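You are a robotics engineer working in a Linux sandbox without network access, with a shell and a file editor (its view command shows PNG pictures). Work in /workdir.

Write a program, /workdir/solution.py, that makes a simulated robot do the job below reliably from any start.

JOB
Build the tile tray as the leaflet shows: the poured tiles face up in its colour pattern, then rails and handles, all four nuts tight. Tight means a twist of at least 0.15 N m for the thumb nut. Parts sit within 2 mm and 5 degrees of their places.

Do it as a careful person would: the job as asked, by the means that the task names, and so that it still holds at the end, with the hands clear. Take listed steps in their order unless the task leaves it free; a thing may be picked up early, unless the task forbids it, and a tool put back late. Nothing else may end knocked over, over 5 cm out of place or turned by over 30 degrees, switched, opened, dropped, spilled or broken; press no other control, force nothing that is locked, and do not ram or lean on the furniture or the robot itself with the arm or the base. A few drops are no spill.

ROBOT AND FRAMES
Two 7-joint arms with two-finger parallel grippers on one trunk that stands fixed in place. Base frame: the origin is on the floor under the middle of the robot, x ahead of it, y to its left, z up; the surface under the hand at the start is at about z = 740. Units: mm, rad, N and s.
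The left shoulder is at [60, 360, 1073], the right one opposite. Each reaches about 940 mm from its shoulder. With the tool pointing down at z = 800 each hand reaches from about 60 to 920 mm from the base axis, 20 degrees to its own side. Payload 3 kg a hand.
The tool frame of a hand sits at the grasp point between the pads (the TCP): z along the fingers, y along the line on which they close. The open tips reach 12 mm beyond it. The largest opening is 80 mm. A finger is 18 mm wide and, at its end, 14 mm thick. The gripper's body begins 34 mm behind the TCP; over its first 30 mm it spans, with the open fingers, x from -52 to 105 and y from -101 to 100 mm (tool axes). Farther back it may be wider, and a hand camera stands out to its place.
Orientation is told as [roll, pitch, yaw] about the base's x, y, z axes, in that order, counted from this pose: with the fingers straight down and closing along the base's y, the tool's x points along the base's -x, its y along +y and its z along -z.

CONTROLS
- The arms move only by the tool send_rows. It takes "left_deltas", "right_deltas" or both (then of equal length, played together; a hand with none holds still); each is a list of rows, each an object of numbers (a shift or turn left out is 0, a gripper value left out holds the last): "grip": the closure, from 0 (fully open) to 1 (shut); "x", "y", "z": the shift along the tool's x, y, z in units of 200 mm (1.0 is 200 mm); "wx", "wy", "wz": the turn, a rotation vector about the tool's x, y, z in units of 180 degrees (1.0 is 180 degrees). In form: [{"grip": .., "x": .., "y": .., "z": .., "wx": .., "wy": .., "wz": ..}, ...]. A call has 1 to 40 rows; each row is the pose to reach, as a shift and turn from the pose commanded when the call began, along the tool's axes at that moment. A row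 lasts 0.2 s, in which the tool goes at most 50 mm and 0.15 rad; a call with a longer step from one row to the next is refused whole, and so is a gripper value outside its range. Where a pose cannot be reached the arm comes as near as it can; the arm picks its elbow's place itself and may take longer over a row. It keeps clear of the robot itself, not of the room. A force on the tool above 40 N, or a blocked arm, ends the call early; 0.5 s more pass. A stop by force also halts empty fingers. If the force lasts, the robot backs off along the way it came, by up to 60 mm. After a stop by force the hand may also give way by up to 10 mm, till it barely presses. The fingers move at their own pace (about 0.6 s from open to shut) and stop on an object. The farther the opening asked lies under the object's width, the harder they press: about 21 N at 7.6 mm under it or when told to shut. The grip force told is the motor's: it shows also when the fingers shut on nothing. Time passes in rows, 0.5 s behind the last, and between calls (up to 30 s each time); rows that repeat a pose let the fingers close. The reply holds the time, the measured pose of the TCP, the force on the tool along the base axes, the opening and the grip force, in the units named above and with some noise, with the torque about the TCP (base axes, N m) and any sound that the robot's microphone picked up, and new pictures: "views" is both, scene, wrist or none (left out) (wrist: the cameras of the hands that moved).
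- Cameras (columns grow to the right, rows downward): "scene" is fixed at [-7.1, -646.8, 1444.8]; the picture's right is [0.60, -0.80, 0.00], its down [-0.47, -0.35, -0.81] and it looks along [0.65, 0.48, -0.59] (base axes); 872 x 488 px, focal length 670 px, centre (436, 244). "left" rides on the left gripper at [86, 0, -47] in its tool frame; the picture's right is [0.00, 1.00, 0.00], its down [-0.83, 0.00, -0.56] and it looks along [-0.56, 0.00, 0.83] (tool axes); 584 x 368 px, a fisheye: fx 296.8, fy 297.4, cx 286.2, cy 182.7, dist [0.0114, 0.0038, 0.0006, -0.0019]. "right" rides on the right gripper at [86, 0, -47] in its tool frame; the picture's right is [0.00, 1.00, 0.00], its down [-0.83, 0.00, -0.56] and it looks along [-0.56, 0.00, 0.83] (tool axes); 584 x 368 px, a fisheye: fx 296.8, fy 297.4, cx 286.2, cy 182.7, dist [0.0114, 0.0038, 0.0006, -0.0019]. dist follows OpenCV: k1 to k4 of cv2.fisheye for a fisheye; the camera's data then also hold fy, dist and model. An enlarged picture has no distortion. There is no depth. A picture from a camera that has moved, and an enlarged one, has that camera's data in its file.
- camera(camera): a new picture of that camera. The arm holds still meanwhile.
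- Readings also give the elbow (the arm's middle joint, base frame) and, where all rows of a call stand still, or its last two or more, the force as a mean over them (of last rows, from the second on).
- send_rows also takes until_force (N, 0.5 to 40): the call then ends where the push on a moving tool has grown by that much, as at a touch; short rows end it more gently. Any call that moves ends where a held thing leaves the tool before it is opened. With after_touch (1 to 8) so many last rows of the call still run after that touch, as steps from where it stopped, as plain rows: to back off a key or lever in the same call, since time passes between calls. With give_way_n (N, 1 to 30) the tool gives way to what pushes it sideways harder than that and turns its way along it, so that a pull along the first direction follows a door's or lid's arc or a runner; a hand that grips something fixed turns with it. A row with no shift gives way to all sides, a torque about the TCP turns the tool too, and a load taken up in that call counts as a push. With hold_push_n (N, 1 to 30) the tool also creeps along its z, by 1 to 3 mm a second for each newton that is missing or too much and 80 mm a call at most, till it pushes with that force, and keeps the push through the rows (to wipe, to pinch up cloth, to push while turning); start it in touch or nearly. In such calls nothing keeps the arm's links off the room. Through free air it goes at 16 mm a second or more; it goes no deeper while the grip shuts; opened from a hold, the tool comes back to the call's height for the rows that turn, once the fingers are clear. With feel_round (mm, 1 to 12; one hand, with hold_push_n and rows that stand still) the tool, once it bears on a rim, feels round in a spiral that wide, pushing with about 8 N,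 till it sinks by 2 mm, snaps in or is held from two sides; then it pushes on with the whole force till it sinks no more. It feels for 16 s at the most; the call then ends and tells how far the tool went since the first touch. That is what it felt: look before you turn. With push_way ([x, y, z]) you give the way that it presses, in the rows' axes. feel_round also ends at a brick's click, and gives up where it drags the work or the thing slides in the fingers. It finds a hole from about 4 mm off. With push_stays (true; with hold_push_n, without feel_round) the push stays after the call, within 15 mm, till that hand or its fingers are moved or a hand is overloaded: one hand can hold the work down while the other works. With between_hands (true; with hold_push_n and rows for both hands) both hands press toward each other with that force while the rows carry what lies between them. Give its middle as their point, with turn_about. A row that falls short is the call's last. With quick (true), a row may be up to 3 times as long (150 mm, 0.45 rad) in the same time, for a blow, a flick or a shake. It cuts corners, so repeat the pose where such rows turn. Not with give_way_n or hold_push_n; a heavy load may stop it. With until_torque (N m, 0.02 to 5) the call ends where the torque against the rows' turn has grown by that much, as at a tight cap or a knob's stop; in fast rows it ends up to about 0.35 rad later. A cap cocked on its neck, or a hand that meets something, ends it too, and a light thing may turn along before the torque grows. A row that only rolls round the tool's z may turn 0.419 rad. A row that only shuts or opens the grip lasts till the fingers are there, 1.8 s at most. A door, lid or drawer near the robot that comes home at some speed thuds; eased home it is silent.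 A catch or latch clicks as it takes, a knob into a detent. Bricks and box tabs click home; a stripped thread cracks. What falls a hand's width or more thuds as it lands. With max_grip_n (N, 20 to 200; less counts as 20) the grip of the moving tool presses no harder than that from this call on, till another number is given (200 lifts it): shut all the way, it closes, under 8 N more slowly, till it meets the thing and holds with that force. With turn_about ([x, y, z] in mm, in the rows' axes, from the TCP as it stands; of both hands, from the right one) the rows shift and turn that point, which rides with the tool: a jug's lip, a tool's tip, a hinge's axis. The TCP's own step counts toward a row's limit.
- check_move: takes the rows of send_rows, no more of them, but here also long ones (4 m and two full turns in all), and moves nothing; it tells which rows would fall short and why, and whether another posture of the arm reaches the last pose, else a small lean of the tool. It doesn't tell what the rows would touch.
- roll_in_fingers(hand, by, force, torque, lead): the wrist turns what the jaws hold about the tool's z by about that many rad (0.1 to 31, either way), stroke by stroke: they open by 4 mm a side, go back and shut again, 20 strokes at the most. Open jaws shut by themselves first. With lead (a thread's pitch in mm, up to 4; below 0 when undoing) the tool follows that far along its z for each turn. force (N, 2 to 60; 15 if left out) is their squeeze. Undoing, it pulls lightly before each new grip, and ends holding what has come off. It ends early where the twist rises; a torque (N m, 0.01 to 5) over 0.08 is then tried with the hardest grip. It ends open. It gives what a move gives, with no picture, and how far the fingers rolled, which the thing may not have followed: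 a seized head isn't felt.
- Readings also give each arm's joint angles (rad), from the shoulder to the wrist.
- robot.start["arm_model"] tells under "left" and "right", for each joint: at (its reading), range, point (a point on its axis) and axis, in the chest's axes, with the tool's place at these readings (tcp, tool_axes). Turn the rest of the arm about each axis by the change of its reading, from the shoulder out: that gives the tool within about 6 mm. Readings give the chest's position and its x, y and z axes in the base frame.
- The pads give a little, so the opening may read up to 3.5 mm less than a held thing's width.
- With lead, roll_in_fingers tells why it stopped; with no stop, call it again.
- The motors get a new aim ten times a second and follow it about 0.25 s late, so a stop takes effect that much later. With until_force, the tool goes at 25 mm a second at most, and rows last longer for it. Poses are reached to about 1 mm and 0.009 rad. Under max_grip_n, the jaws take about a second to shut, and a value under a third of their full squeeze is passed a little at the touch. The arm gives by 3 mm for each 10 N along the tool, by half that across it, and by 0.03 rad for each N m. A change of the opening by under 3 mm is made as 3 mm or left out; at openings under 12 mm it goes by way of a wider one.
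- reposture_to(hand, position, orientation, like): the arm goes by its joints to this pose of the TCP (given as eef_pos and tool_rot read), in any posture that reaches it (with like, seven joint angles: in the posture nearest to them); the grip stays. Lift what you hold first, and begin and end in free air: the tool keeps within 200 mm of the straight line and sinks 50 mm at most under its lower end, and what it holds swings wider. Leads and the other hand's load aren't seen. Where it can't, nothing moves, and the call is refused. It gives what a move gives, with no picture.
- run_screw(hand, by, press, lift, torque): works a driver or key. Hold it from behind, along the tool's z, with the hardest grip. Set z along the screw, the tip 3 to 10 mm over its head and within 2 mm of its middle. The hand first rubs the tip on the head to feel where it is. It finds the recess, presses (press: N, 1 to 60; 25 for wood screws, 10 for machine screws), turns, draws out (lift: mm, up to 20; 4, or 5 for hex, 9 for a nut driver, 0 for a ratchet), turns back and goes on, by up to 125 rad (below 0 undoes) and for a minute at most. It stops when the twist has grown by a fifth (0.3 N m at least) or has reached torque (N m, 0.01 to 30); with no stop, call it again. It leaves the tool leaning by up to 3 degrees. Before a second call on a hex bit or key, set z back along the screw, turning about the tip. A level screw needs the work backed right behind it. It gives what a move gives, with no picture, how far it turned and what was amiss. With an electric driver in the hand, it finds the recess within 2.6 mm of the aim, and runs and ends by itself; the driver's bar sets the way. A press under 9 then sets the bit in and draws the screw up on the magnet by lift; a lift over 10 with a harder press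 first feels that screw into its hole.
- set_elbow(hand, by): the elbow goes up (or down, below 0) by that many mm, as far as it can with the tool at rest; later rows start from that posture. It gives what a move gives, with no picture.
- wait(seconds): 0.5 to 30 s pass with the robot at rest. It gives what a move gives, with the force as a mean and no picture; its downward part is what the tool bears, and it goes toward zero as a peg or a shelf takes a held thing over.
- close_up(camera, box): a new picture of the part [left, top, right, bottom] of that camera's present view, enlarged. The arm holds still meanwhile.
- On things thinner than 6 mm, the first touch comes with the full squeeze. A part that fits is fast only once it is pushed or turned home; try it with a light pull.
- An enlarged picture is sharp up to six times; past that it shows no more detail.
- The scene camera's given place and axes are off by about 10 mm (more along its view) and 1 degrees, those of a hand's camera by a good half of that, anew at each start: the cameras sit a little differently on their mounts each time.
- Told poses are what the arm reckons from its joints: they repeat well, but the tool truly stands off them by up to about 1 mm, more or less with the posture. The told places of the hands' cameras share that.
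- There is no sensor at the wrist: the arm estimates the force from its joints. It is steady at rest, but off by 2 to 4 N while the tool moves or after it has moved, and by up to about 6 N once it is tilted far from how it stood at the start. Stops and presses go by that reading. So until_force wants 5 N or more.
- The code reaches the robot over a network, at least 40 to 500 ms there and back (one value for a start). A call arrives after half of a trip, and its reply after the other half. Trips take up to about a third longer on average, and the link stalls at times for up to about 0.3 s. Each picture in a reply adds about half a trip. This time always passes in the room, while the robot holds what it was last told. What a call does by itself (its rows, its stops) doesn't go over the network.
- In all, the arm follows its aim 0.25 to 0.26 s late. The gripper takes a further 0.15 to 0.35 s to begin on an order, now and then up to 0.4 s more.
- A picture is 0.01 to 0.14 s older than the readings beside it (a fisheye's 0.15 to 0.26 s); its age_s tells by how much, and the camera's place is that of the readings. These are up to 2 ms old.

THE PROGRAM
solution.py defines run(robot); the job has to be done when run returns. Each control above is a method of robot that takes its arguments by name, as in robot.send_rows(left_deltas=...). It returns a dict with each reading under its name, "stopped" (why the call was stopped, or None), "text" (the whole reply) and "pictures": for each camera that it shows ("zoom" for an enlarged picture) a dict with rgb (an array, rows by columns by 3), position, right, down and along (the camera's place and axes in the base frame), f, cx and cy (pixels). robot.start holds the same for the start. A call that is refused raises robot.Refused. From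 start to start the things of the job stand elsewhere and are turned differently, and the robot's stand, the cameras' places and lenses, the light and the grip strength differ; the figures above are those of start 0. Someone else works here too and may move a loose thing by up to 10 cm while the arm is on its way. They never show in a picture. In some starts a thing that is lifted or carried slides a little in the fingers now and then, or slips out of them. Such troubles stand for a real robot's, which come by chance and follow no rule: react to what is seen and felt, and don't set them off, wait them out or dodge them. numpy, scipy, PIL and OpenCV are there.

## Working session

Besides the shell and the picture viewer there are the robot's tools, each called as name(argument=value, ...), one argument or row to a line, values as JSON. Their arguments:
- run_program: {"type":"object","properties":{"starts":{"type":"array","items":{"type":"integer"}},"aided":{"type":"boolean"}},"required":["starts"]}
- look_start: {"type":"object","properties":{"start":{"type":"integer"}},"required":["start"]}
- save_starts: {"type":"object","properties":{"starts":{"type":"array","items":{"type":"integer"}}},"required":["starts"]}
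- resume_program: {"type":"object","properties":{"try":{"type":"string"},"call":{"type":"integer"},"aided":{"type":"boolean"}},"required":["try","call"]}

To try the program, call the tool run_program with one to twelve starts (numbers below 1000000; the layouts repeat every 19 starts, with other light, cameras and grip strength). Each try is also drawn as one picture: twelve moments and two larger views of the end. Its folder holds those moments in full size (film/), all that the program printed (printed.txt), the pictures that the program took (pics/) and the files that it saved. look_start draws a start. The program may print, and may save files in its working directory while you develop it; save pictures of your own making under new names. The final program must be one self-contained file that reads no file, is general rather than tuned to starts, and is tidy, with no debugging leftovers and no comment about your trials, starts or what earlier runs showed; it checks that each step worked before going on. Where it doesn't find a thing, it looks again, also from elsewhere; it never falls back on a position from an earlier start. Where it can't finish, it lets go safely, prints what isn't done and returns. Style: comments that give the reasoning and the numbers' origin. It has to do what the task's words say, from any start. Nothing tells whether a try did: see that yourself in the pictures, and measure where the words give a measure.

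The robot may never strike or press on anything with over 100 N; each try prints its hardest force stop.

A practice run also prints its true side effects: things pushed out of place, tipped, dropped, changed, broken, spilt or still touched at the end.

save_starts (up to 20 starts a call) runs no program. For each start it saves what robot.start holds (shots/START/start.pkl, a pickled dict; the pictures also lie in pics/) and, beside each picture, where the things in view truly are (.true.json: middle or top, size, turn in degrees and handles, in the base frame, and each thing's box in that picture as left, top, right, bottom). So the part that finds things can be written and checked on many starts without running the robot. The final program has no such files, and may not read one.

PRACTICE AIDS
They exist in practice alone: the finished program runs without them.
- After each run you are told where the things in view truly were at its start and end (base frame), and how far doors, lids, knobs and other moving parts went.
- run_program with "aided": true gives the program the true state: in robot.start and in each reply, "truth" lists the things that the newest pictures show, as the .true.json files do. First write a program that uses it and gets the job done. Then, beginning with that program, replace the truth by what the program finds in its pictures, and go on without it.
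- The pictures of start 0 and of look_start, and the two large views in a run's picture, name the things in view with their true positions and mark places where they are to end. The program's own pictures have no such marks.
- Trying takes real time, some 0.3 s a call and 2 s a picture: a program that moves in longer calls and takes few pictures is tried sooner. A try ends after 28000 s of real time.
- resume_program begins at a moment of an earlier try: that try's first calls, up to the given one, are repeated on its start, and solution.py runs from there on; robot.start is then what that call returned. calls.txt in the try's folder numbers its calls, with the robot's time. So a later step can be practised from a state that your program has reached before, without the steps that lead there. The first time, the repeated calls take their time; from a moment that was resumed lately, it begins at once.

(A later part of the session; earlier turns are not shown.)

run_program(
  starts=[343,346,347,350,354],
)

```text
start 343: the program ran to its end; ended at 2593 s after 1088 calls; force stops 0; side effects: none; picture: runs/056_start343/film.png
truly, at the start (base frame, mm): tray base middle [732.0, 77.0, 760.0], turned -96.0 degrees; poured tile middle [904.0, 466.0, 744.0], turned 84.0 degrees; poured tile middle [638.0, 285.0, 744.0], turned 120.0 degrees; poured tile middle [531.0, 9.0, 744.0], turned -149.0 degrees; poured tile middle [557.0, 336.0, 744.0], turned -7.0 degrees; poured tile middle [563.0, 204.0, 744.0], turned 173.0 degrees; poured tile middle [533.0, 549.0, 744.0], turned -59.0 degrees; poured tile middle [865.0, 283.0, 744.0], turned -175.0 degrees; poured tile middle [635.0, 524.0, 744.0], turned -129.0 degrees; poured tile middle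 [843.0, 367.0, 744.0], turned -52.0 degrees; poured tile middle [709.0, 373.0, 744.0], turned 46.0 degrees; poured tile middle [785.0, 273.0, 744.0], turned -78.0 degrees; poured tile middle [760.0, 544.0, 744.0], turned 132.0 degrees; side rail middle [667.0, -113.0, 748.0], turned 0.0 degrees; tray handle middle [600.0, -217.0, 758.0], turned -94.0 degrees; side rail middle [675.0, -152.0, 748.0], turned 0.0 degrees
truly, at the end (base frame, mm): tray base middle [666.0, 79.0, 760.0], turned -108.0 degrees; poured tile middle [741.0, 138.0, 756.0], turned -18.0 degrees; poured tile middle [642.0, 3.0, 756.0], turned -18.0 degrees; poured tile middle [624.0, 120.0, 756.0], turned -18.0 degrees; poured tile middle [640.0, 171.0, 756.0], turned -18.0 degrees; poured tile middle [725.0, 87.0, 756.0], turned -18.0 degrees; poured tile middle [658.0, 54.0, 756.0], turned -108.0 degrees; poured tile middle [708.0, 37.0, 756.0], turned 72.0 degrees; poured tile middle [608.0, 70.0, 756.0], turned 162.0 degrees; poured tile middle [692.0, -13.0, 756.0], turned 162.0 degrees; poured tile middle [675.0, 104.0, 756.0], turned -18.0 degrees; poured tile middle [691.0, 155.0, 756.0], turned 162.0 degrees; poured tile middle [591.0, 19.0, 756.0], turned -18.0 degrees; side rail middle [755.0, 49.0, 760.0], turned -108.0 degrees; tray handle middle [703.0, 191.0, 786.0], turned -108.0 degrees; side rail middle [577.0, 108.0, 760.0], turned 72.0 degrees
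mishap at 1 magenta test magenta [582. 139. 801.]
mishap at 2 teal test teal [667.   1. 805.]
mishap at 5 teal test teal [692. 262. 800.]
mishap at 10 magenta the part doesn't show in the fingers
mishap at 10 magenta test magenta [541. 220. 803.]
mishap at 12 rail test rail [612. -93. 809.]
mishap at 13 rail test rail [641. -65. 809.]
mishap at 15 handle test handle [649.  69. 851.]
mishap at 17 nut test nut [ 787. -333.  805.]
mishap at 18 nut another face of the part is up
mishap at 18 nut another face of the part is up
mishap at 18 nut another face of the part is up
mishap at 18 nut test nut [ 692. -248.  818.]
mishap at 18 nut another face of the part is up
mishap at 18 nut another face of the part is up
mishap at 18 nut another face of the part is up
mishap at 18 nut another face of the part is up
mishap at 18 nut another face of the part is up
mishap at 18 nut another face of the part is up
mishap at 18 nut another face of the part is up
mishap at 18 nut another face of the part is up
mishap at 18 nut another face of the part is up
mishap at 18 nut another face of the part is up
mishap at 18 nut another face of the part is up
mishap at 18 nut another face of the part is up
mishap at 18 nut another face of the part is up
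mishap at 18 nut another face of the part is up
mishap at 19 nut test nut [575. -64. 802.]

start 346: the program ran to its end; ended at 2563 s after 1100 calls; force stops 0; side effects: none; picture: runs/056_start346/film.png
truly, at the start (base frame, mm): tray base middle [695.0, 80.0, 760.0], turned -90.0 degrees; poured tile middle [872.0, 421.0, 744.0], turned -165.0 degrees; poured tile middle [567.0, 308.0, 744.0], turned -82.0 degrees; poured tile middle [662.0, 399.0, 744.0], turned -41.0 degrees; poured tile middle [807.0, 522.0, 744.0], turned -1.0 degrees; poured tile middle [520.0, 68.0, 744.0], turned -69.0 degrees; poured tile middle [767.0, 256.0, 744.0], turned 83.0 degrees; poured tile middle [540.0, 155.0, 744.0], turned 74.0 degrees; poured tile middle [533.0, 408.0, 744.0], turned 83.0 degrees; poured tile middle [798.0, 337.0, 744.0], turned -170.0 degrees; poured tile middle [594.0, 555.0, 744.0], turned 65.0 degrees; poured tile middle [649.0, 302.0, 744.0], turned 98.0 degrees; poured tile middle [746.0, 415.0, 744.0], turned 79.0 degrees; side rail middle [874.0, 131.0, 748.0], turned 84.0 degrees; tray handle middle [695.0, -455.0, 758.0], turned -51.0 degrees; side rail middle [623.0, -132.0, 748.0], turned 2.0 degrees
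truly, at the end (base frame, mm): tray base middle [675.0, 80.0, 760.0], turned -101.0 degrees; poured tile middle [743.0, 147.0, 756.0], turned 79.0 degrees; poured tile middle [691.0, 157.0, 756.0], turned 169.0 degrees; poured tile middle [723.0, 44.0, 756.0], turned 169.0 degrees; poured tile middle [712.0, -9.0, 756.0], turned 169.0 degrees; poured tile middle [618.0, 64.0, 756.0], turned -11.0 degrees; poured tile middle [681.0, 105.0, 756.0], turned 79.0 degrees; poured tile middle [670.0, 53.0, 756.0], turned 79.0 degrees; poured tile middle [732.0, 95.0, 756.0], turned 169.0 degrees; poured tile middle [639.0, 168.0, 756.0], turned 169.0 degrees; poured tile middle [628.0, 116.0, 756.0], turned -101.0 degrees; poured tile middle [660.0, 2.0, 756.0], turned -11.0 degrees; poured tile middle [608.0, 12.0, 756.0], turned 78.0 degrees; side rail middle [766.0, 62.0, 760.0], turned -101.0 degrees; tray handle middle [653.0, -37.0, 786.0], turned 79.0 degrees; side rail middle [585.0, 97.0, 760.0], turned 79.0 degrees
mishap at 1 magenta test magenta [559.  67. 801.]
mishap at 3 purple test purple [765. 301. 800.]
mishap at 8 purple test purple [737. 116. 805.]
mishap at 10 magenta test magenta [624. 269. 804.]
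mishap at 12 rail test rail [571. -89. 805.]
mishap at 13 rail test rail [817. 269. 811.]
mishap at 13 rail another face of the part is up
mishap at 13 rail the part doesn't show in the fingers
mishap at 13 rail the right arm fell short
mishap at 14 handle test handle [ 650. -280.  828.]
mishap at 15 handle test handle [ 623. -222.  838.]
mishap at 16 nut test nut [ 692. -248.  825.]
mishap at 17 nut test nut [ 755. -187.  806.]
mishap at 19 nut test nut [ 773. -138.  808.]
mishap at 19 nut another face of the part is up
mishap at 19 nut another face of the part is up
mishap at 19 nut another face of the part is up
mishap at 19 nut another face of the part is up
mishap at 19 nut another face of the part is up
mishap at 19 nut another face of the part is up

start 347: the program ran to its end; ended at 2274 s after 864 calls; force stops 0; side effects: none; picture: runs/056_start347/film.png
truly, at the start (base frame, mm): tray base middle [691.0, 48.0, 760.0], turned 171.0 degrees; poured tile middle [841.0, 292.0, 744.0], turned 100.0 degrees; poured tile middle [870.0, 493.0, 744.0], turned -62.0 degrees; poured tile middle [522.0, 295.0, 744.0], turned 17.0 degrees; poured tile middle [507.0, 508.0, 744.0], turned -120.0 degrees; poured tile middle [713.0, 304.0, 744.0], turned -117.0 degrees; poured tile middle [634.0, 313.0, 744.0], turned 9.0 degrees; poured tile middle [727.0, 218.0, 744.0], turned -160.0 degrees; poured tile middle [782.0, 511.0, 744.0], turned -172.0 degrees; poured tile middle [723.0, 406.0, 744.0], turned 166.0 degrees; poured tile middle [653.0, 605.0, 744.0], turned -102.0 degrees; poured tile middle [643.0, 426.0, 744.0], turned -178.0 degrees; poured tile middle [539.0, 415.0, 744.0], turned -174.0 degrees; side rail middle [617.0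, -105.0, 748.0], turned -3.0 degrees; tray handle middle [870.0, -340.0, 758.0], turned 175.0 degrees; side rail middle [675.0, -152.0, 748.0], turned 0.0 degrees
truly, at the end (base frame, mm): tray base middle [628.0, 39.0, 760.0], turned 173.0 degrees; poured tile middle [555.0, 101.0, 756.0], turned 173.0 degrees; poured tile middle [608.0, 95.0, 756.0], turned -7.0 degrees; poured tile middle [601.0, 42.0, 756.0], turned -97.0 degrees; poured tile middle [542.0, -4.0, 756.0], turned 172.0 degrees; poured tile middle [647.0, -17.0, 756.0], turned -97.0 degrees; poured tile middle [654.0, 36.0, 756.0], turned -97.0 degrees; poured tile middle [595.0, -11.0, 756.0], turned 83.0 degrees; poured tile middle [706.0, 29.0, 756.0], turned -7.0 degrees; poured tile middle [713.0, 81.0, 756.0], turned -97.0 degrees; poured tile middle [660.0, 88.0, 756.0], turned -97.0 degrees; poured tile middle [549.0, 49.0, 756.0], turned -97.0 degrees; poured tile middle [700.0, -24.0, 756.0], turned -7.0 degrees; side rail middle [616.0, -53.0, 760.0], turned -7.0 degrees; tray handle middle [509.0, 54.0, 786.0], turned 173.0 degrees; side rail middle [639.0, 131.0, 760.0], turned -7.0 degrees
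mishap at 0 orange test orange [568. 335. 800.]
mishap at 3 purple test purple [618. 163. 808.]
mishap at 4 magenta test magenta [680. 205. 802.]
mishap at 10 magenta test magenta [742. 338. 801.]
mishap at 13 rail test rail [695. -70. 809.]
mishap at 16 nut test nut [ 733. -196.  809.]
mishap at 17 nut another face of the part is up
mishap at 17 nut another face of the part is up
mishap at 17 nut another face of the part is up
mishap at 17 nut another face of the part is up
mishap at 17 nut another face of the part is up
mishap at 17 nut another face of the part is up
mishap at 17 nut test nut [606.  -2. 830.]
mishap at 19 nut test nut [ 677. -198.  819.]

start 350: the program ran to its end; ended at 3121 s after 1400 calls; force stops 0; side effects: none; picture: runs/056_start350/film.png
truly, at the start (base frame, mm): tray base middle [683.0, 53.0, 760.0], turned -81.0 degrees; poured tile middle [531.0, 559.0, 744.0], turned -33.0 degrees; poured tile middle [810.0, 395.0, 744.0], turned -44.0 degrees; poured tile middle [620.0, 441.0, 744.0], turned 70.0 degrees; poured tile middle [536.0, 370.0, 744.0], turned -134.0 degrees; poured tile middle [619.0, 555.0, 744.0], turned 115.0 degrees; poured tile middle [500.0, -26.0, 744.0], turned 94.0 degrees; poured tile middle [577.0, 277.0, 744.0], turned 171.0 degrees; poured tile middle [529.0, 460.0, 744.0], turned -160.0 degrees; poured tile middle [698.0, 437.0, 744.0], turned -72.0 degrees; poured tile middle [469.0, 231.0, 744.0], turned -99.0 degrees; poured tile middle [445.0, 442.0, 744.0], turned -64.0 degrees; poured tile middle [733.0, 317.0, 744.0], turned -8.0 degrees; side rail middle [590.0, -441.0, 748.0], turned 11.0 degrees; tray handle middle [547.0, -185.0, 758.0], turned -88.0 degrees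; side rail middle [566.0, -132.0, 748.0], turned 180.0 degrees
truly, at the end (base frame, mm): tray base middle [605.0, 41.0, 760.0], turned -82.0 degrees; poured tile middle [563.0, -45.0, 756.0], turned -172.0 degrees; poured tile middle [555.0, 8.0, 756.0], turned -82.0 degrees; poured tile middle [549.0, 60.0, 756.0], turned 98.0 degrees; poured tile middle [541.0, 113.0, 756.0], turned 98.0 degrees; poured tile middle [654.0, 74.0, 756.0], turned 7.0 degrees; poured tile middle [608.0, 14.0, 756.0], turned 98.0 degrees; poured tile middle [661.0, 21.0, 756.0], turned 98.0 degrees; poured tile middle [615.0, -38.0, 756.0], turned 98.0 degrees; poured tile middle [668.0, -31.0, 756.0], turned -172.0 degrees; poured tile middle [601.0, 67.0, 756.0], turned -82.0 degrees; poured tile middle [594.0, 120.0, 756.0], turned -172.0 degrees; poured tile middle [647.0, 126.0, 756.0], turned 8.0 degrees; side rail middle [697.0, 52.0, 760.0], turned -83.0 degrees; tray handle middle [621.0, -78.0, 786.0], turned -83.0 degrees; side rail middle [513.0, 28.0, 760.0], turned -83.0 degrees
mishap at 2 teal stopped in row 4 (left hand): the held thing left the tool; the comman
mishap at 3 purple test purple [542. 210. 803.]
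mishap at 4 magenta test magenta [618. 429. 800.]
mishap at 5 teal test teal [626.  82. 804.]
mishap at 7 magenta test magenta [608. 259. 800.]
mishap at 12 rail test rail [ 507. -167.  811.]
mishap at 13 rail another face of the part is up
mishap at 13 rail test fallen rail [ 522. -209.  838.]
mishap at 13 rail another face of the part is up
mishap at 14 handle test handle [ 562. -197.  828.]
mishap at 14 handle a part is no longer where it was: {'handle': 1}
mishap at 15 handle test handle [603. -56. 851.]
mishap at 15 handle stopped in row 4 (left hand): the held thing left the tool; the comman
mishap at 16 nut test nut [464. -80. 810.]
mishap at 16 nut another face of the part is up
mishap at 17 nut test nut [ 781. -135.  803.]
mishap at 19 nut test nut [ 767. -145.  809.]
mishap at 19 nut another face of the part is up
mishap at 19 nut another face of the part is up
mishap at 19 nut the right arm fell short
mishap at 19 nut there is no room for the fingers
mishap at 19 nut there is no room for the fingers
mishap at 19 nut the right arm fell short
mishap at 19 nut stopped in row 3 (right hand): the held thing left the tool; the comma
mishap at 19 nut another face of the part is up
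mishap at 19 nut another face of the part is up
mishap at 19 nut the right arm fell short
mishap at 19 nut another face of the part is up
mishap at 19 nut another face of the part is up
mishap at 19 nut another face of the part is up

start 354: the program ran to its end; ended at 2241 s after 942 calls; force stops 0; side effects: none; picture: runs/056_start354/film.png
truly, at the start (base frame, mm): tray base middle [687.0, 34.0, 760.0], turned -86.0 degrees; poured tile middle [654.0, 543.0, 744.0], turned -68.0 degrees; poured tile middle [572.0, 561.0, 744.0], turned -91.0 degrees; poured tile middle [526.0, 277.0, 744.0], turned -6.0 degrees; poured tile middle [837.0, 342.0, 744.0], turned -89.0 degrees; poured tile middle [530.0, 438.0, 744.0], turned -44.0 degrees; poured tile middle [518.0, 68.0, 744.0], turned 103.0 degrees; poured tile middle [736.0, 247.0, 744.0], turned 96.0 degrees; poured tile middle [680.0, 329.0, 744.0], turned 105.0 degrees; poured tile middle [792.0, 487.0, 744.0], turned 92.0 degrees; poured tile middle [489.0, 186.0, 744.0], turned -38.0 degrees; poured tile middle [458.0, 348.0, 744.0], turned -77.0 degrees; poured tile middle [690.0, 457.0, 744.0], turned -137.0 degrees; side rail middle [559.0, -148.0, 748.0], turned 9.0 degrees; tray handle middle [583.0, -337.0, 758.0], turned 0.0 degrees; side rail middle [625.0, -202.0, 748.0], turned 0.0 degrees
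truly, at the end (base frame, mm): tray base middle [646.0, 40.0, 760.0], turned -86.0 degrees; poured tile middle [599.0, -43.0, 756.0], turned -176.0 degrees; poured tile middle [696.0, 71.0, 756.0], turned 4.0 degrees; poured tile middle [700.0, 18.0, 756.0], turned 4.0 degrees; poured tile middle [705.0, -35.0, 756.0], turned 4.0 degrees; poured tile middle [640.0, 119.0, 756.0], turned -176.0 degrees; poured tile middle [591.0, 62.0, 756.0], turned 4.0 degrees; poured tile middle [644.0, 66.0, 756.0], turned 4.0 degrees; poured tile middle [595.0, 10.0, 756.0], turned 4.0 degrees; poured tile middle [587.0, 116.0, 756.0], turned 5.0 degrees; poured tile middle [648.0, 14.0, 756.0], turned 4.0 degrees; poured tile middle [652.0, -39.0, 756.0], turned -176.0 degrees; poured tile middle [692.0, 124.0, 756.0], turned -175.0 degrees; side rail middle [739.0, 47.0, 760.0], turned -86.0 degrees; tray handle middle [655.0, -78.0, 786.0], turned -86.0 degrees; side rail middle [553.0, 34.0, 760.0], turned 94.0 degrees
mishap at 10 magenta test magenta [593. 479. 801.]
mishap at 11 orange stopped in row 4 (left hand): the held thing left the tool; the comman
mishap at 11 orange test orange [684. 337. 805.]
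mishap at 12 rail stopped in row 9 (left hand): the held thing left the tool; the comman
mishap at 12 rail another face of the part is up
mishap at 12 rail test rail [639. -83. 838.]
mishap at 13 rail another face of the part is up
mishap at 13 rail test fallen rail [568. -86. 838.]
mishap at 13 rail the part has been moved
mishap at 13 rail another face of the part is up
mishap at 14 handle test handle [ 591. -320.  826.]
mishap at 14 handle the part won't go into its place
mishap at 16 nut test nut [ 763. -244.  830.]
mishap at 17 nut test nut [ 709. -298.  812.]
mishap at 19 nut test nut [ 794. -207.  809.]
```

```bash
cd /workdir; ls; ls runs | tail -20; wc -l src/*.py; cat dev/build.py
```

```text
dev
pics
runs
shots
solution.py
src
start0
view
051_start359
051_start360
052_start349
053_start341
053_start344
053_start349
053_start352
054_start344
054_start352
054_start355
054_start357
055_start342
055_start345
055_start348
055_start353
056_start343
056_start346
056_start347
056_start350
056_start354
    44 src/0_head.py
   149 src/a_geometry.py
   137 src/b_parts.py
   240 src/c_camera.py
   377 src/d_table.py
   238 src/e_arm.py
   395 src/f_plan.py
   755 src/g_job.py
  2335 total
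import sys,glob,pickle,base64,re,os
def source(dev=True):
    s=''.join(open(f).read() for f in sorted(glob.glob('/workdir/src/*.py')))
    if dev: return s+open('/workdir/dev/rec.py').read()
    out=[]; dedent=False
    for l in s.split('\n'):
        if l.endswith('# dbg'):
            dedent=l.split('#')[0].rstrip().endswith(':') and l.strip().startswith('if'); continue
        out.append(l[2:] if dedent else l); dedent=False
    return '\n'.join(out)
if __name__=='__main__':
    a=sys.argv[1:]; s=source(a[:1]!=['final'])
    for x in a:
        if x.startswith('resume='):
            run,n=x[7:].split(':'); states=pickle.load(open(glob.glob(f'/workdir/runs/{run}*/log.pkl')[0],'rb'))[1]
            s+=f'\nRESUMES.append({base64.b64encode(pickle.dumps((int(n),states[int(n)])))!r})\n'
        if x.startswith('stop='): s+=f'\nSTOP_AFTER={x[5:]}\n'
        if x.startswith('with='): s+='\n'+open(x[5:]).read()
    compile(s,'solution.py','exec'); open('/workdir/solution.py','w').write(s)
```

```bash
cd /workdir; cp -r src dev/bak/src_056; grep -n "another face\|place 18\|fell short" runs/056_start343/trace.txt | head -40
```

```text
1224:## !!! MISHAP another face of the part is up
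1232:## !!! MISHAP another face of the part is up
1278:## !!! MISHAP another face of the part is up
1342:## !!! MISHAP another face of the part is up
1369:## !!! MISHAP another face of the part is up
1377:## !!! MISHAP another face of the part is up
1385:## !!! MISHAP another face of the part is up
1393:## !!! MISHAP another face of the part is up
1401:## !!! MISHAP another face of the part is up
1409:## !!! MISHAP another face of the part is up
1417:## !!! MISHAP another face of the part is up
1425:## !!! MISHAP another face of the part is up
1433:## !!! MISHAP another face of the part is up
1441:## !!! MISHAP another face of the part is up
1449:## !!! MISHAP another face of the part is up
1457:## !!! MISHAP another face of the part is up
1484:## !!! MISHAP another face of the part is up
```

```bash
cd /workdir; sed -n 1195,1300p runs/056_start343/trace.txt | cut -c1-220
```

```text
##   rolled 15.71 None [795.5 163.  789. ] -2.54 0.56
794 roll_in_fingers hand=left by=19 force=30 torqu=0.25 lead=1.0 (75.1) 1479.7 [795.2, 162.7, 789.2] [0.007, -0.004, -1.159] [0.0, 2.3, 0.3] 31.9 0.1
    TEXT fingers rolled: 6.667 | strokes: 8
##   rolled 6.67 None [795.2 162.7 789.2] -0.03 0.16
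795 roll_in_fingers hand=left by=19 force=30 torqu=0.25 lead=1.0 (13.7) 1491.5 [795.4, 162.5, 789.1] [0.005, 0.002, -1.265] [0.0, 1.3, 0.6] 31.9 0.1 the twist at the wrist rose to the torque asked for
    TEXT fingers rolled: 0.035 | strokes: 2 | stopped: the twist at the wrist rose to the torque asked for
##   rolled 0.04 the twist at the wrist rose to the torque asked for [795.4 162.5 789.1] -0.13 0.17
796 roll_in_fingers hand=left by=6 force=30 torqu=0.25 lead=1.0 (33.8) 1523.2 [794.7, 163.1, 789.4] [0.009, 0.002, -0.972] [0.0, 2.0, 0.2] 32.3 0.0
    TEXT fingers rolled: 6.004 | strokes: 4
##   rolled 6.00 None [794.7 163.1 789.4] 0.14 0.11
797 roll_in_fingers hand=left by=19 force=30 torqu=0.25 lead=1.0 (65.8) 1586.3 [794.6, 163.0, 791.3] [0.012, 0.0, -0.735] [0.1, 1.2, 0.2] 32.7 0.0
    TEXT fingers rolled: 9.198 | strokes: 7
##   rolled 9.20 None [794.6 163.  791.3] 0.36 0.08
798 send_rows left_=1 (0.8) 1587.1 [794.6, 163.0, 791.3] [0.012, 0.0, -0.735] [0.2, 1.2, 0.1] 32.7 0.0
799 send_rows left_=1 (0.5) 1587.8 [794.2, 163.1, 815.0] [0.011, 0.0, -0.735] [0.4, 1.0, -1.0] 32.7 0.1
## checkpoint 799 real 1696
800 send_rows left_=2 (0.8) 1589.5 [795.1, 163.6, 856.7] [-0.005, 0.0, -0.859] [0.5, 2.5, 0.2] 79.4 0.0
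801 close_up camer=left box=[127, 16, 421, 282] (0.9)
##   tray 0.60 [668.28  80.11 739.25] 71.19 moved 1.43
##   seated 0.92 0.96 0.97 [0.3 0.7 0.6] [0. 0. 0.] 0.92
## === PLACE 18 nut
## checkpoint 801 real 1698
## pick nut right [ 811.24 -322.    740.  ] cost -0.02 lean 0.00 swing 0.27
802 send_rows left_=12 (1.7) 1593.3 [640.5, 539.8, 1070.9] [0.002, -0.003, -0.003] [1.9, 0.9, 0.8] 79.4 0.0
803 send_rows right=10 (1.4) 1596.0 [812.0, -321.4, 832.1] [0.001, 0.002, 0.014] [0.0, 0.2, 1.7] 79.4 0.0
804 camera camer=right (0.7)
805 close_up camer=right box=[254, 135, 318, 205] (0.7)
##   part True [ 812.32 -321.45  740.01] 3.04 moved [1.08 0.56 0.01]
##   lie -0.92 3.28
## !!! MISHAP another face of the part is up
## checkpoint 805 real 1704
## pick upturned nut right [ 812.32 -321.45  740.01] cost -0.02 lean 42.40 swing 0.12
806 send_rows right=18 (2.1) 1600.7 [809.8, -316.0, 831.8] [-0.002, 0.74, 2.15] [-0.3, 2.0, 1.2] 79.4 0.1
807 camera camer=right (0.7)
808 close_up camer=right box=[261, 232, 320, 291] (1.0)
##   part True [ 811.07 -321.25  740.  ] 4.16 moved [-1.25  0.2  -0.01]
##   lie -0.32 1.17
## !!! MISHAP another face of the part is up
## checkpoint 808 real 1708
## pick fallen nut right [ 811.07 -321.25  740.  ] cost -0.02 lean 0.00 swing 0.26
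809 send_rows right=16 (1.9) 1605.3 [811.0, -320.4, 832.0] [0.003, -0.004, 0.213] [1.1, 0.0, 1.1] 79.4 0.0
810 camera camer=right (0.7)
811 close_up camer=right box=[249, 138, 315, 206] (0.7)
##   part True [ 810.86 -321.48  740.  ] 16.00 moved [-0.21 -0.23 -0.  ]
##   lie 0.12 1.71
812 send_rows right=1 (0.8) 1607.4 [811.1, -320.4, 832.0] [0.004, -0.004, 0.214] [1.1, 0.1, 1.2] 37.6 0.1
813 send_rows right=5 (0.8) 1609.0 [811.4, -321.6, 776.6] [-0.003, 0.001, 0.904] [-1.3, -0.3, 1.9] 37.6 0.0
814 send_rows right=3 until=9 (0.6) 1610.4 [810.9, -321.6, 757.1] [-0.004, 0.002, 0.906] [-0.3, 0.6, 2.2] 37.6 0.2
815 send_rows right=1 (0.7) 1611.6 [811.0, -321.7, 757.0] [-0.004, 0.002, 0.906] [-0.1, 0.6, 2.3] 19.8 42.8
816 send_rows right=3 (0.9) 1612.7 [811.3, -321.4, 791.3] [-0.002, 0.002, 0.906] [-0.3, 0.9, -0.4] 19.8 42.5
817 send_rows right=6 (1.5) 1614.8 [820.3, -319.6, 827.4] [0.0, 0.003, 1.572] [0.1, -1.2, 0.1] 19.8 42.9
818 camera camer=right (0.7)
## set down fallen nut [ 820. -320.  740.]
819 send_rows right=4 (1.1) 1616.4 [820.3, -320.0, 777.2] [-0.002, 0.003, 1.571] [-0.5, -0.5, 1.2] 19.8 43.3
820 send_rows right=4 until=6 (1.4) 1618.1 [820.2, -320.2, 757.0] [-0.002, 0.003, 1.571] [0.1, -1.8, 1.7] 19.8 42.8 stopped in row 4 (right hand): the force on the tool changed by as much as was asked; the commanded pose
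821 send_rows right=1 (0.7) 1619.6 [820.2, -320.2, 757.0] [-0.002, 0.003, 1.571] [0.1, -1.8, 1.8] 28.9 0.1
822 send_rows right=1 (0.4) 1620.5 [820.2, -320.3, 786.7] [-0.002, 0.003, 1.571] [-0.6, -0.2, 1.4] 28.9 0.1
## checkpoint 822 real 1722
## pick fallen nut right [ 820.23 -320.15  740.  ] cost 0.78 lean 42.40 swing 0.14
823 send_rows right=7 (0.9) 1622.6 [820.2, -313.4, 833.6] [0.0, 0.738, 1.571] [0.2, -0.8, -0.2] 79.8 0.2
824 camera camer=right (0.7)
825 close_up camer=right box=[260, 237, 318, 286] (0.7)
##   part True [ 820.59 -318.44  740.  ] 87.50 moved [0.35 1.7  0.  ]
##   lie -0.05 0.76
826 send_rows right=1 (1.0) 1624.8 [820.2, -313.8, 833.8] [0.0, 0.738, 1.571] [0.4, -0.9, -0.4] 36.9 0.1
827 send_rows right=11 (1.3) 1627.7 [814.8, -316.4, 779.7] [0.004, 0.736, 2.843] [-1.2, -0.2, 1.4] 36.9 0.1
828 send_rows right=3 until=9 (0.6) 1629.1 [814.8, -316.3, 759.1] [0.003, 0.735, 2.84] [-2.0, 1.1, 1.8] 36.9 0.1
829 send_rows right=1 (0.7) 1630.2 [814.7, -316.4, 758.9] [-0.007, 0.739, 2.832] [-1.8, 0.5, 1.0] 19.8 42.8
830 send_rows right=3 (1.0) 1631.4 [814.4, -316.6, 794.2] [-0.007, 0.737, 2.832] [-1.3, 1.5, -0.4] 19.8 43.0
831 send_rows right=13 (2.8) 1634.8 [819.7, -325.8, 834.2] [-0.001, -0.468, 1.571] [-0.1, -0.7, 0.3] 19.4 43.3
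832 camera camer=right (1.2)
## set down nut [ 820. -320.  740.]
833 send_rows right=4 (1.5) 1636.4 [820.1, -326.3, 784.0] [-0.003, -0.468, 1.572] [-1.6, -0.2, 1.1] 19.4 43.2
834 send_rows right=4 until=6 (1.2) 1637.8 [820.0, -326.2, 763.3] [-0.003, -0.468, 1.572] [0.0, -0.1, 1.9] 19.4 43.2
835 send_rows right=1 (0.8) 1638.9 [820.1, -326.2, 763.3] [0.0, -0.462, 1.571] [-1.5, -0.2, 1.2] 28.5 0.3
836 send_rows right=1 (0.5) 1639.8 [819.5, -326.3, 793.1] [0.0, -0.462, 1.569] [0.4, 0.9, 1.2] 28.5 0.0
## checkpoint 836 real 1737
## pick nut right [ 820.06 -320.25  740.  ] cost 0.05 lean 0.00 swing 0.60
837 send_rows right=5 (0.9) 1641.8 [819.9, -319.9, 831.8] [0.002, -0.003, 1.573] [-0.9, -1.1, 1.6] 79.8 0.1
838 camera camer=right (0.8)
839 close_up camer=right box=[262, 129, 327, 200] (0.8)
##   part True [ 815.88 -323.07  740.  ] 87.40 moved [-4.19 -2.82 -0.  ]
##   lie 0.13 5.22
## !!! MISHAP another face of the part is up
## checkpoint 839 real 1741
## pick fallen nut right [ 815.88 -323.07  740.  ] cost 0.38 lean 42.40 swing 0.36
840 send_rows right=7 (1.1) 1644.3 [815.4, -317.1, 834.2] [0.002, 0.737, 1.655] [-0.3, 0.6, 0.4] 79.8 0.0
841 camera camer=right (0.8)
842 close_up camer=right box=[259, 236, 316, 283] (0.8)
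##   part True [ 816.28 -325.04  740.  ] 93.26 moved [ 0.4  -1.97  0.  ]
##   lie 0.05 2.45
843 send_rows right=1 (0.7) 1646.0 [815.4, -317.3, 834.1] [0.002, 0.737, 1.655] [-0.3, 0.6, 0.5] 37.2 0.1
844 send_rows right=2 (0.5) 1646.9 [815.9, -318.9, 779.2] [0.002, 0.738, 1.653] [-1.5, 0.9, 0.9] 37.2 0.2
845 send_rows right=3 until=9 (0.7) 1648.3 [815.5, -319.1, 759.2] [0.002, 0.737, 1.655] [-1.6, -1.3, 2.1] 37.2 0.1
846 send_rows right=1 (0.8) 1649.5 [815.6, -319.1, 759.2] [0.002, 0.737, 1.655] [-1.4, -1.4, 2.4] 19.4 43.0
847 send_rows right=3 (1.1) 1650.6 [815.4, -319.3, 794.2] [0.002, 0.737, 1.655] [-0.7, -0.2, 0.0] 19.4 42.8
848 send_rows right=10 (2.7) 1653.4 [819.8, -345.4, 833.7] [0.002, -0.459, 1.571] [-0.6, -0.1, 0.7] 19.4 42.9
849 camera camer=right (0.8)
## set down nut [ 820. -340.  740.]
850 send_rows right=3 (1.3) 1654.8 [820.3, -346.2, 783.8] [0.0, -0.457, 1.573] [-0.2, -0.4, 1.2] 19.4 42.9
851 send_rows right=4 until=6 (1.6) 1656.2 [820.3, -345.7, 763.0] [0.0, -0.457, 1.573] [-0.3, -1.3, 2.3] 19.4 43.2
852 send_rows right=1 (0.9) 1657.7 [820.3, -345.8, 763.0] [-0.005, -0.464, 1.574] [-1.2, -0.2, 2.5] 28.5 0.0
853 send_rows right=1 (0.6) 1658.6 [820.2, -345.9, 792.8] [-0.005, -0.464, 1.574] [-1.0, 1.0, 1.3] 28.5 0.0
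## checkpoint 853 real 1756
## pick nut right [ 820.29 -339.81  740.  ] cost 0.04 lean 0.00 swing 0.58
854 send_rows right=5 (1.0) 1660.6 [820.1, -339.6, 832.0] [0.0, -0.002, 1.573] [-0.2, -0.3, 1.2] 80.2 0.0
```

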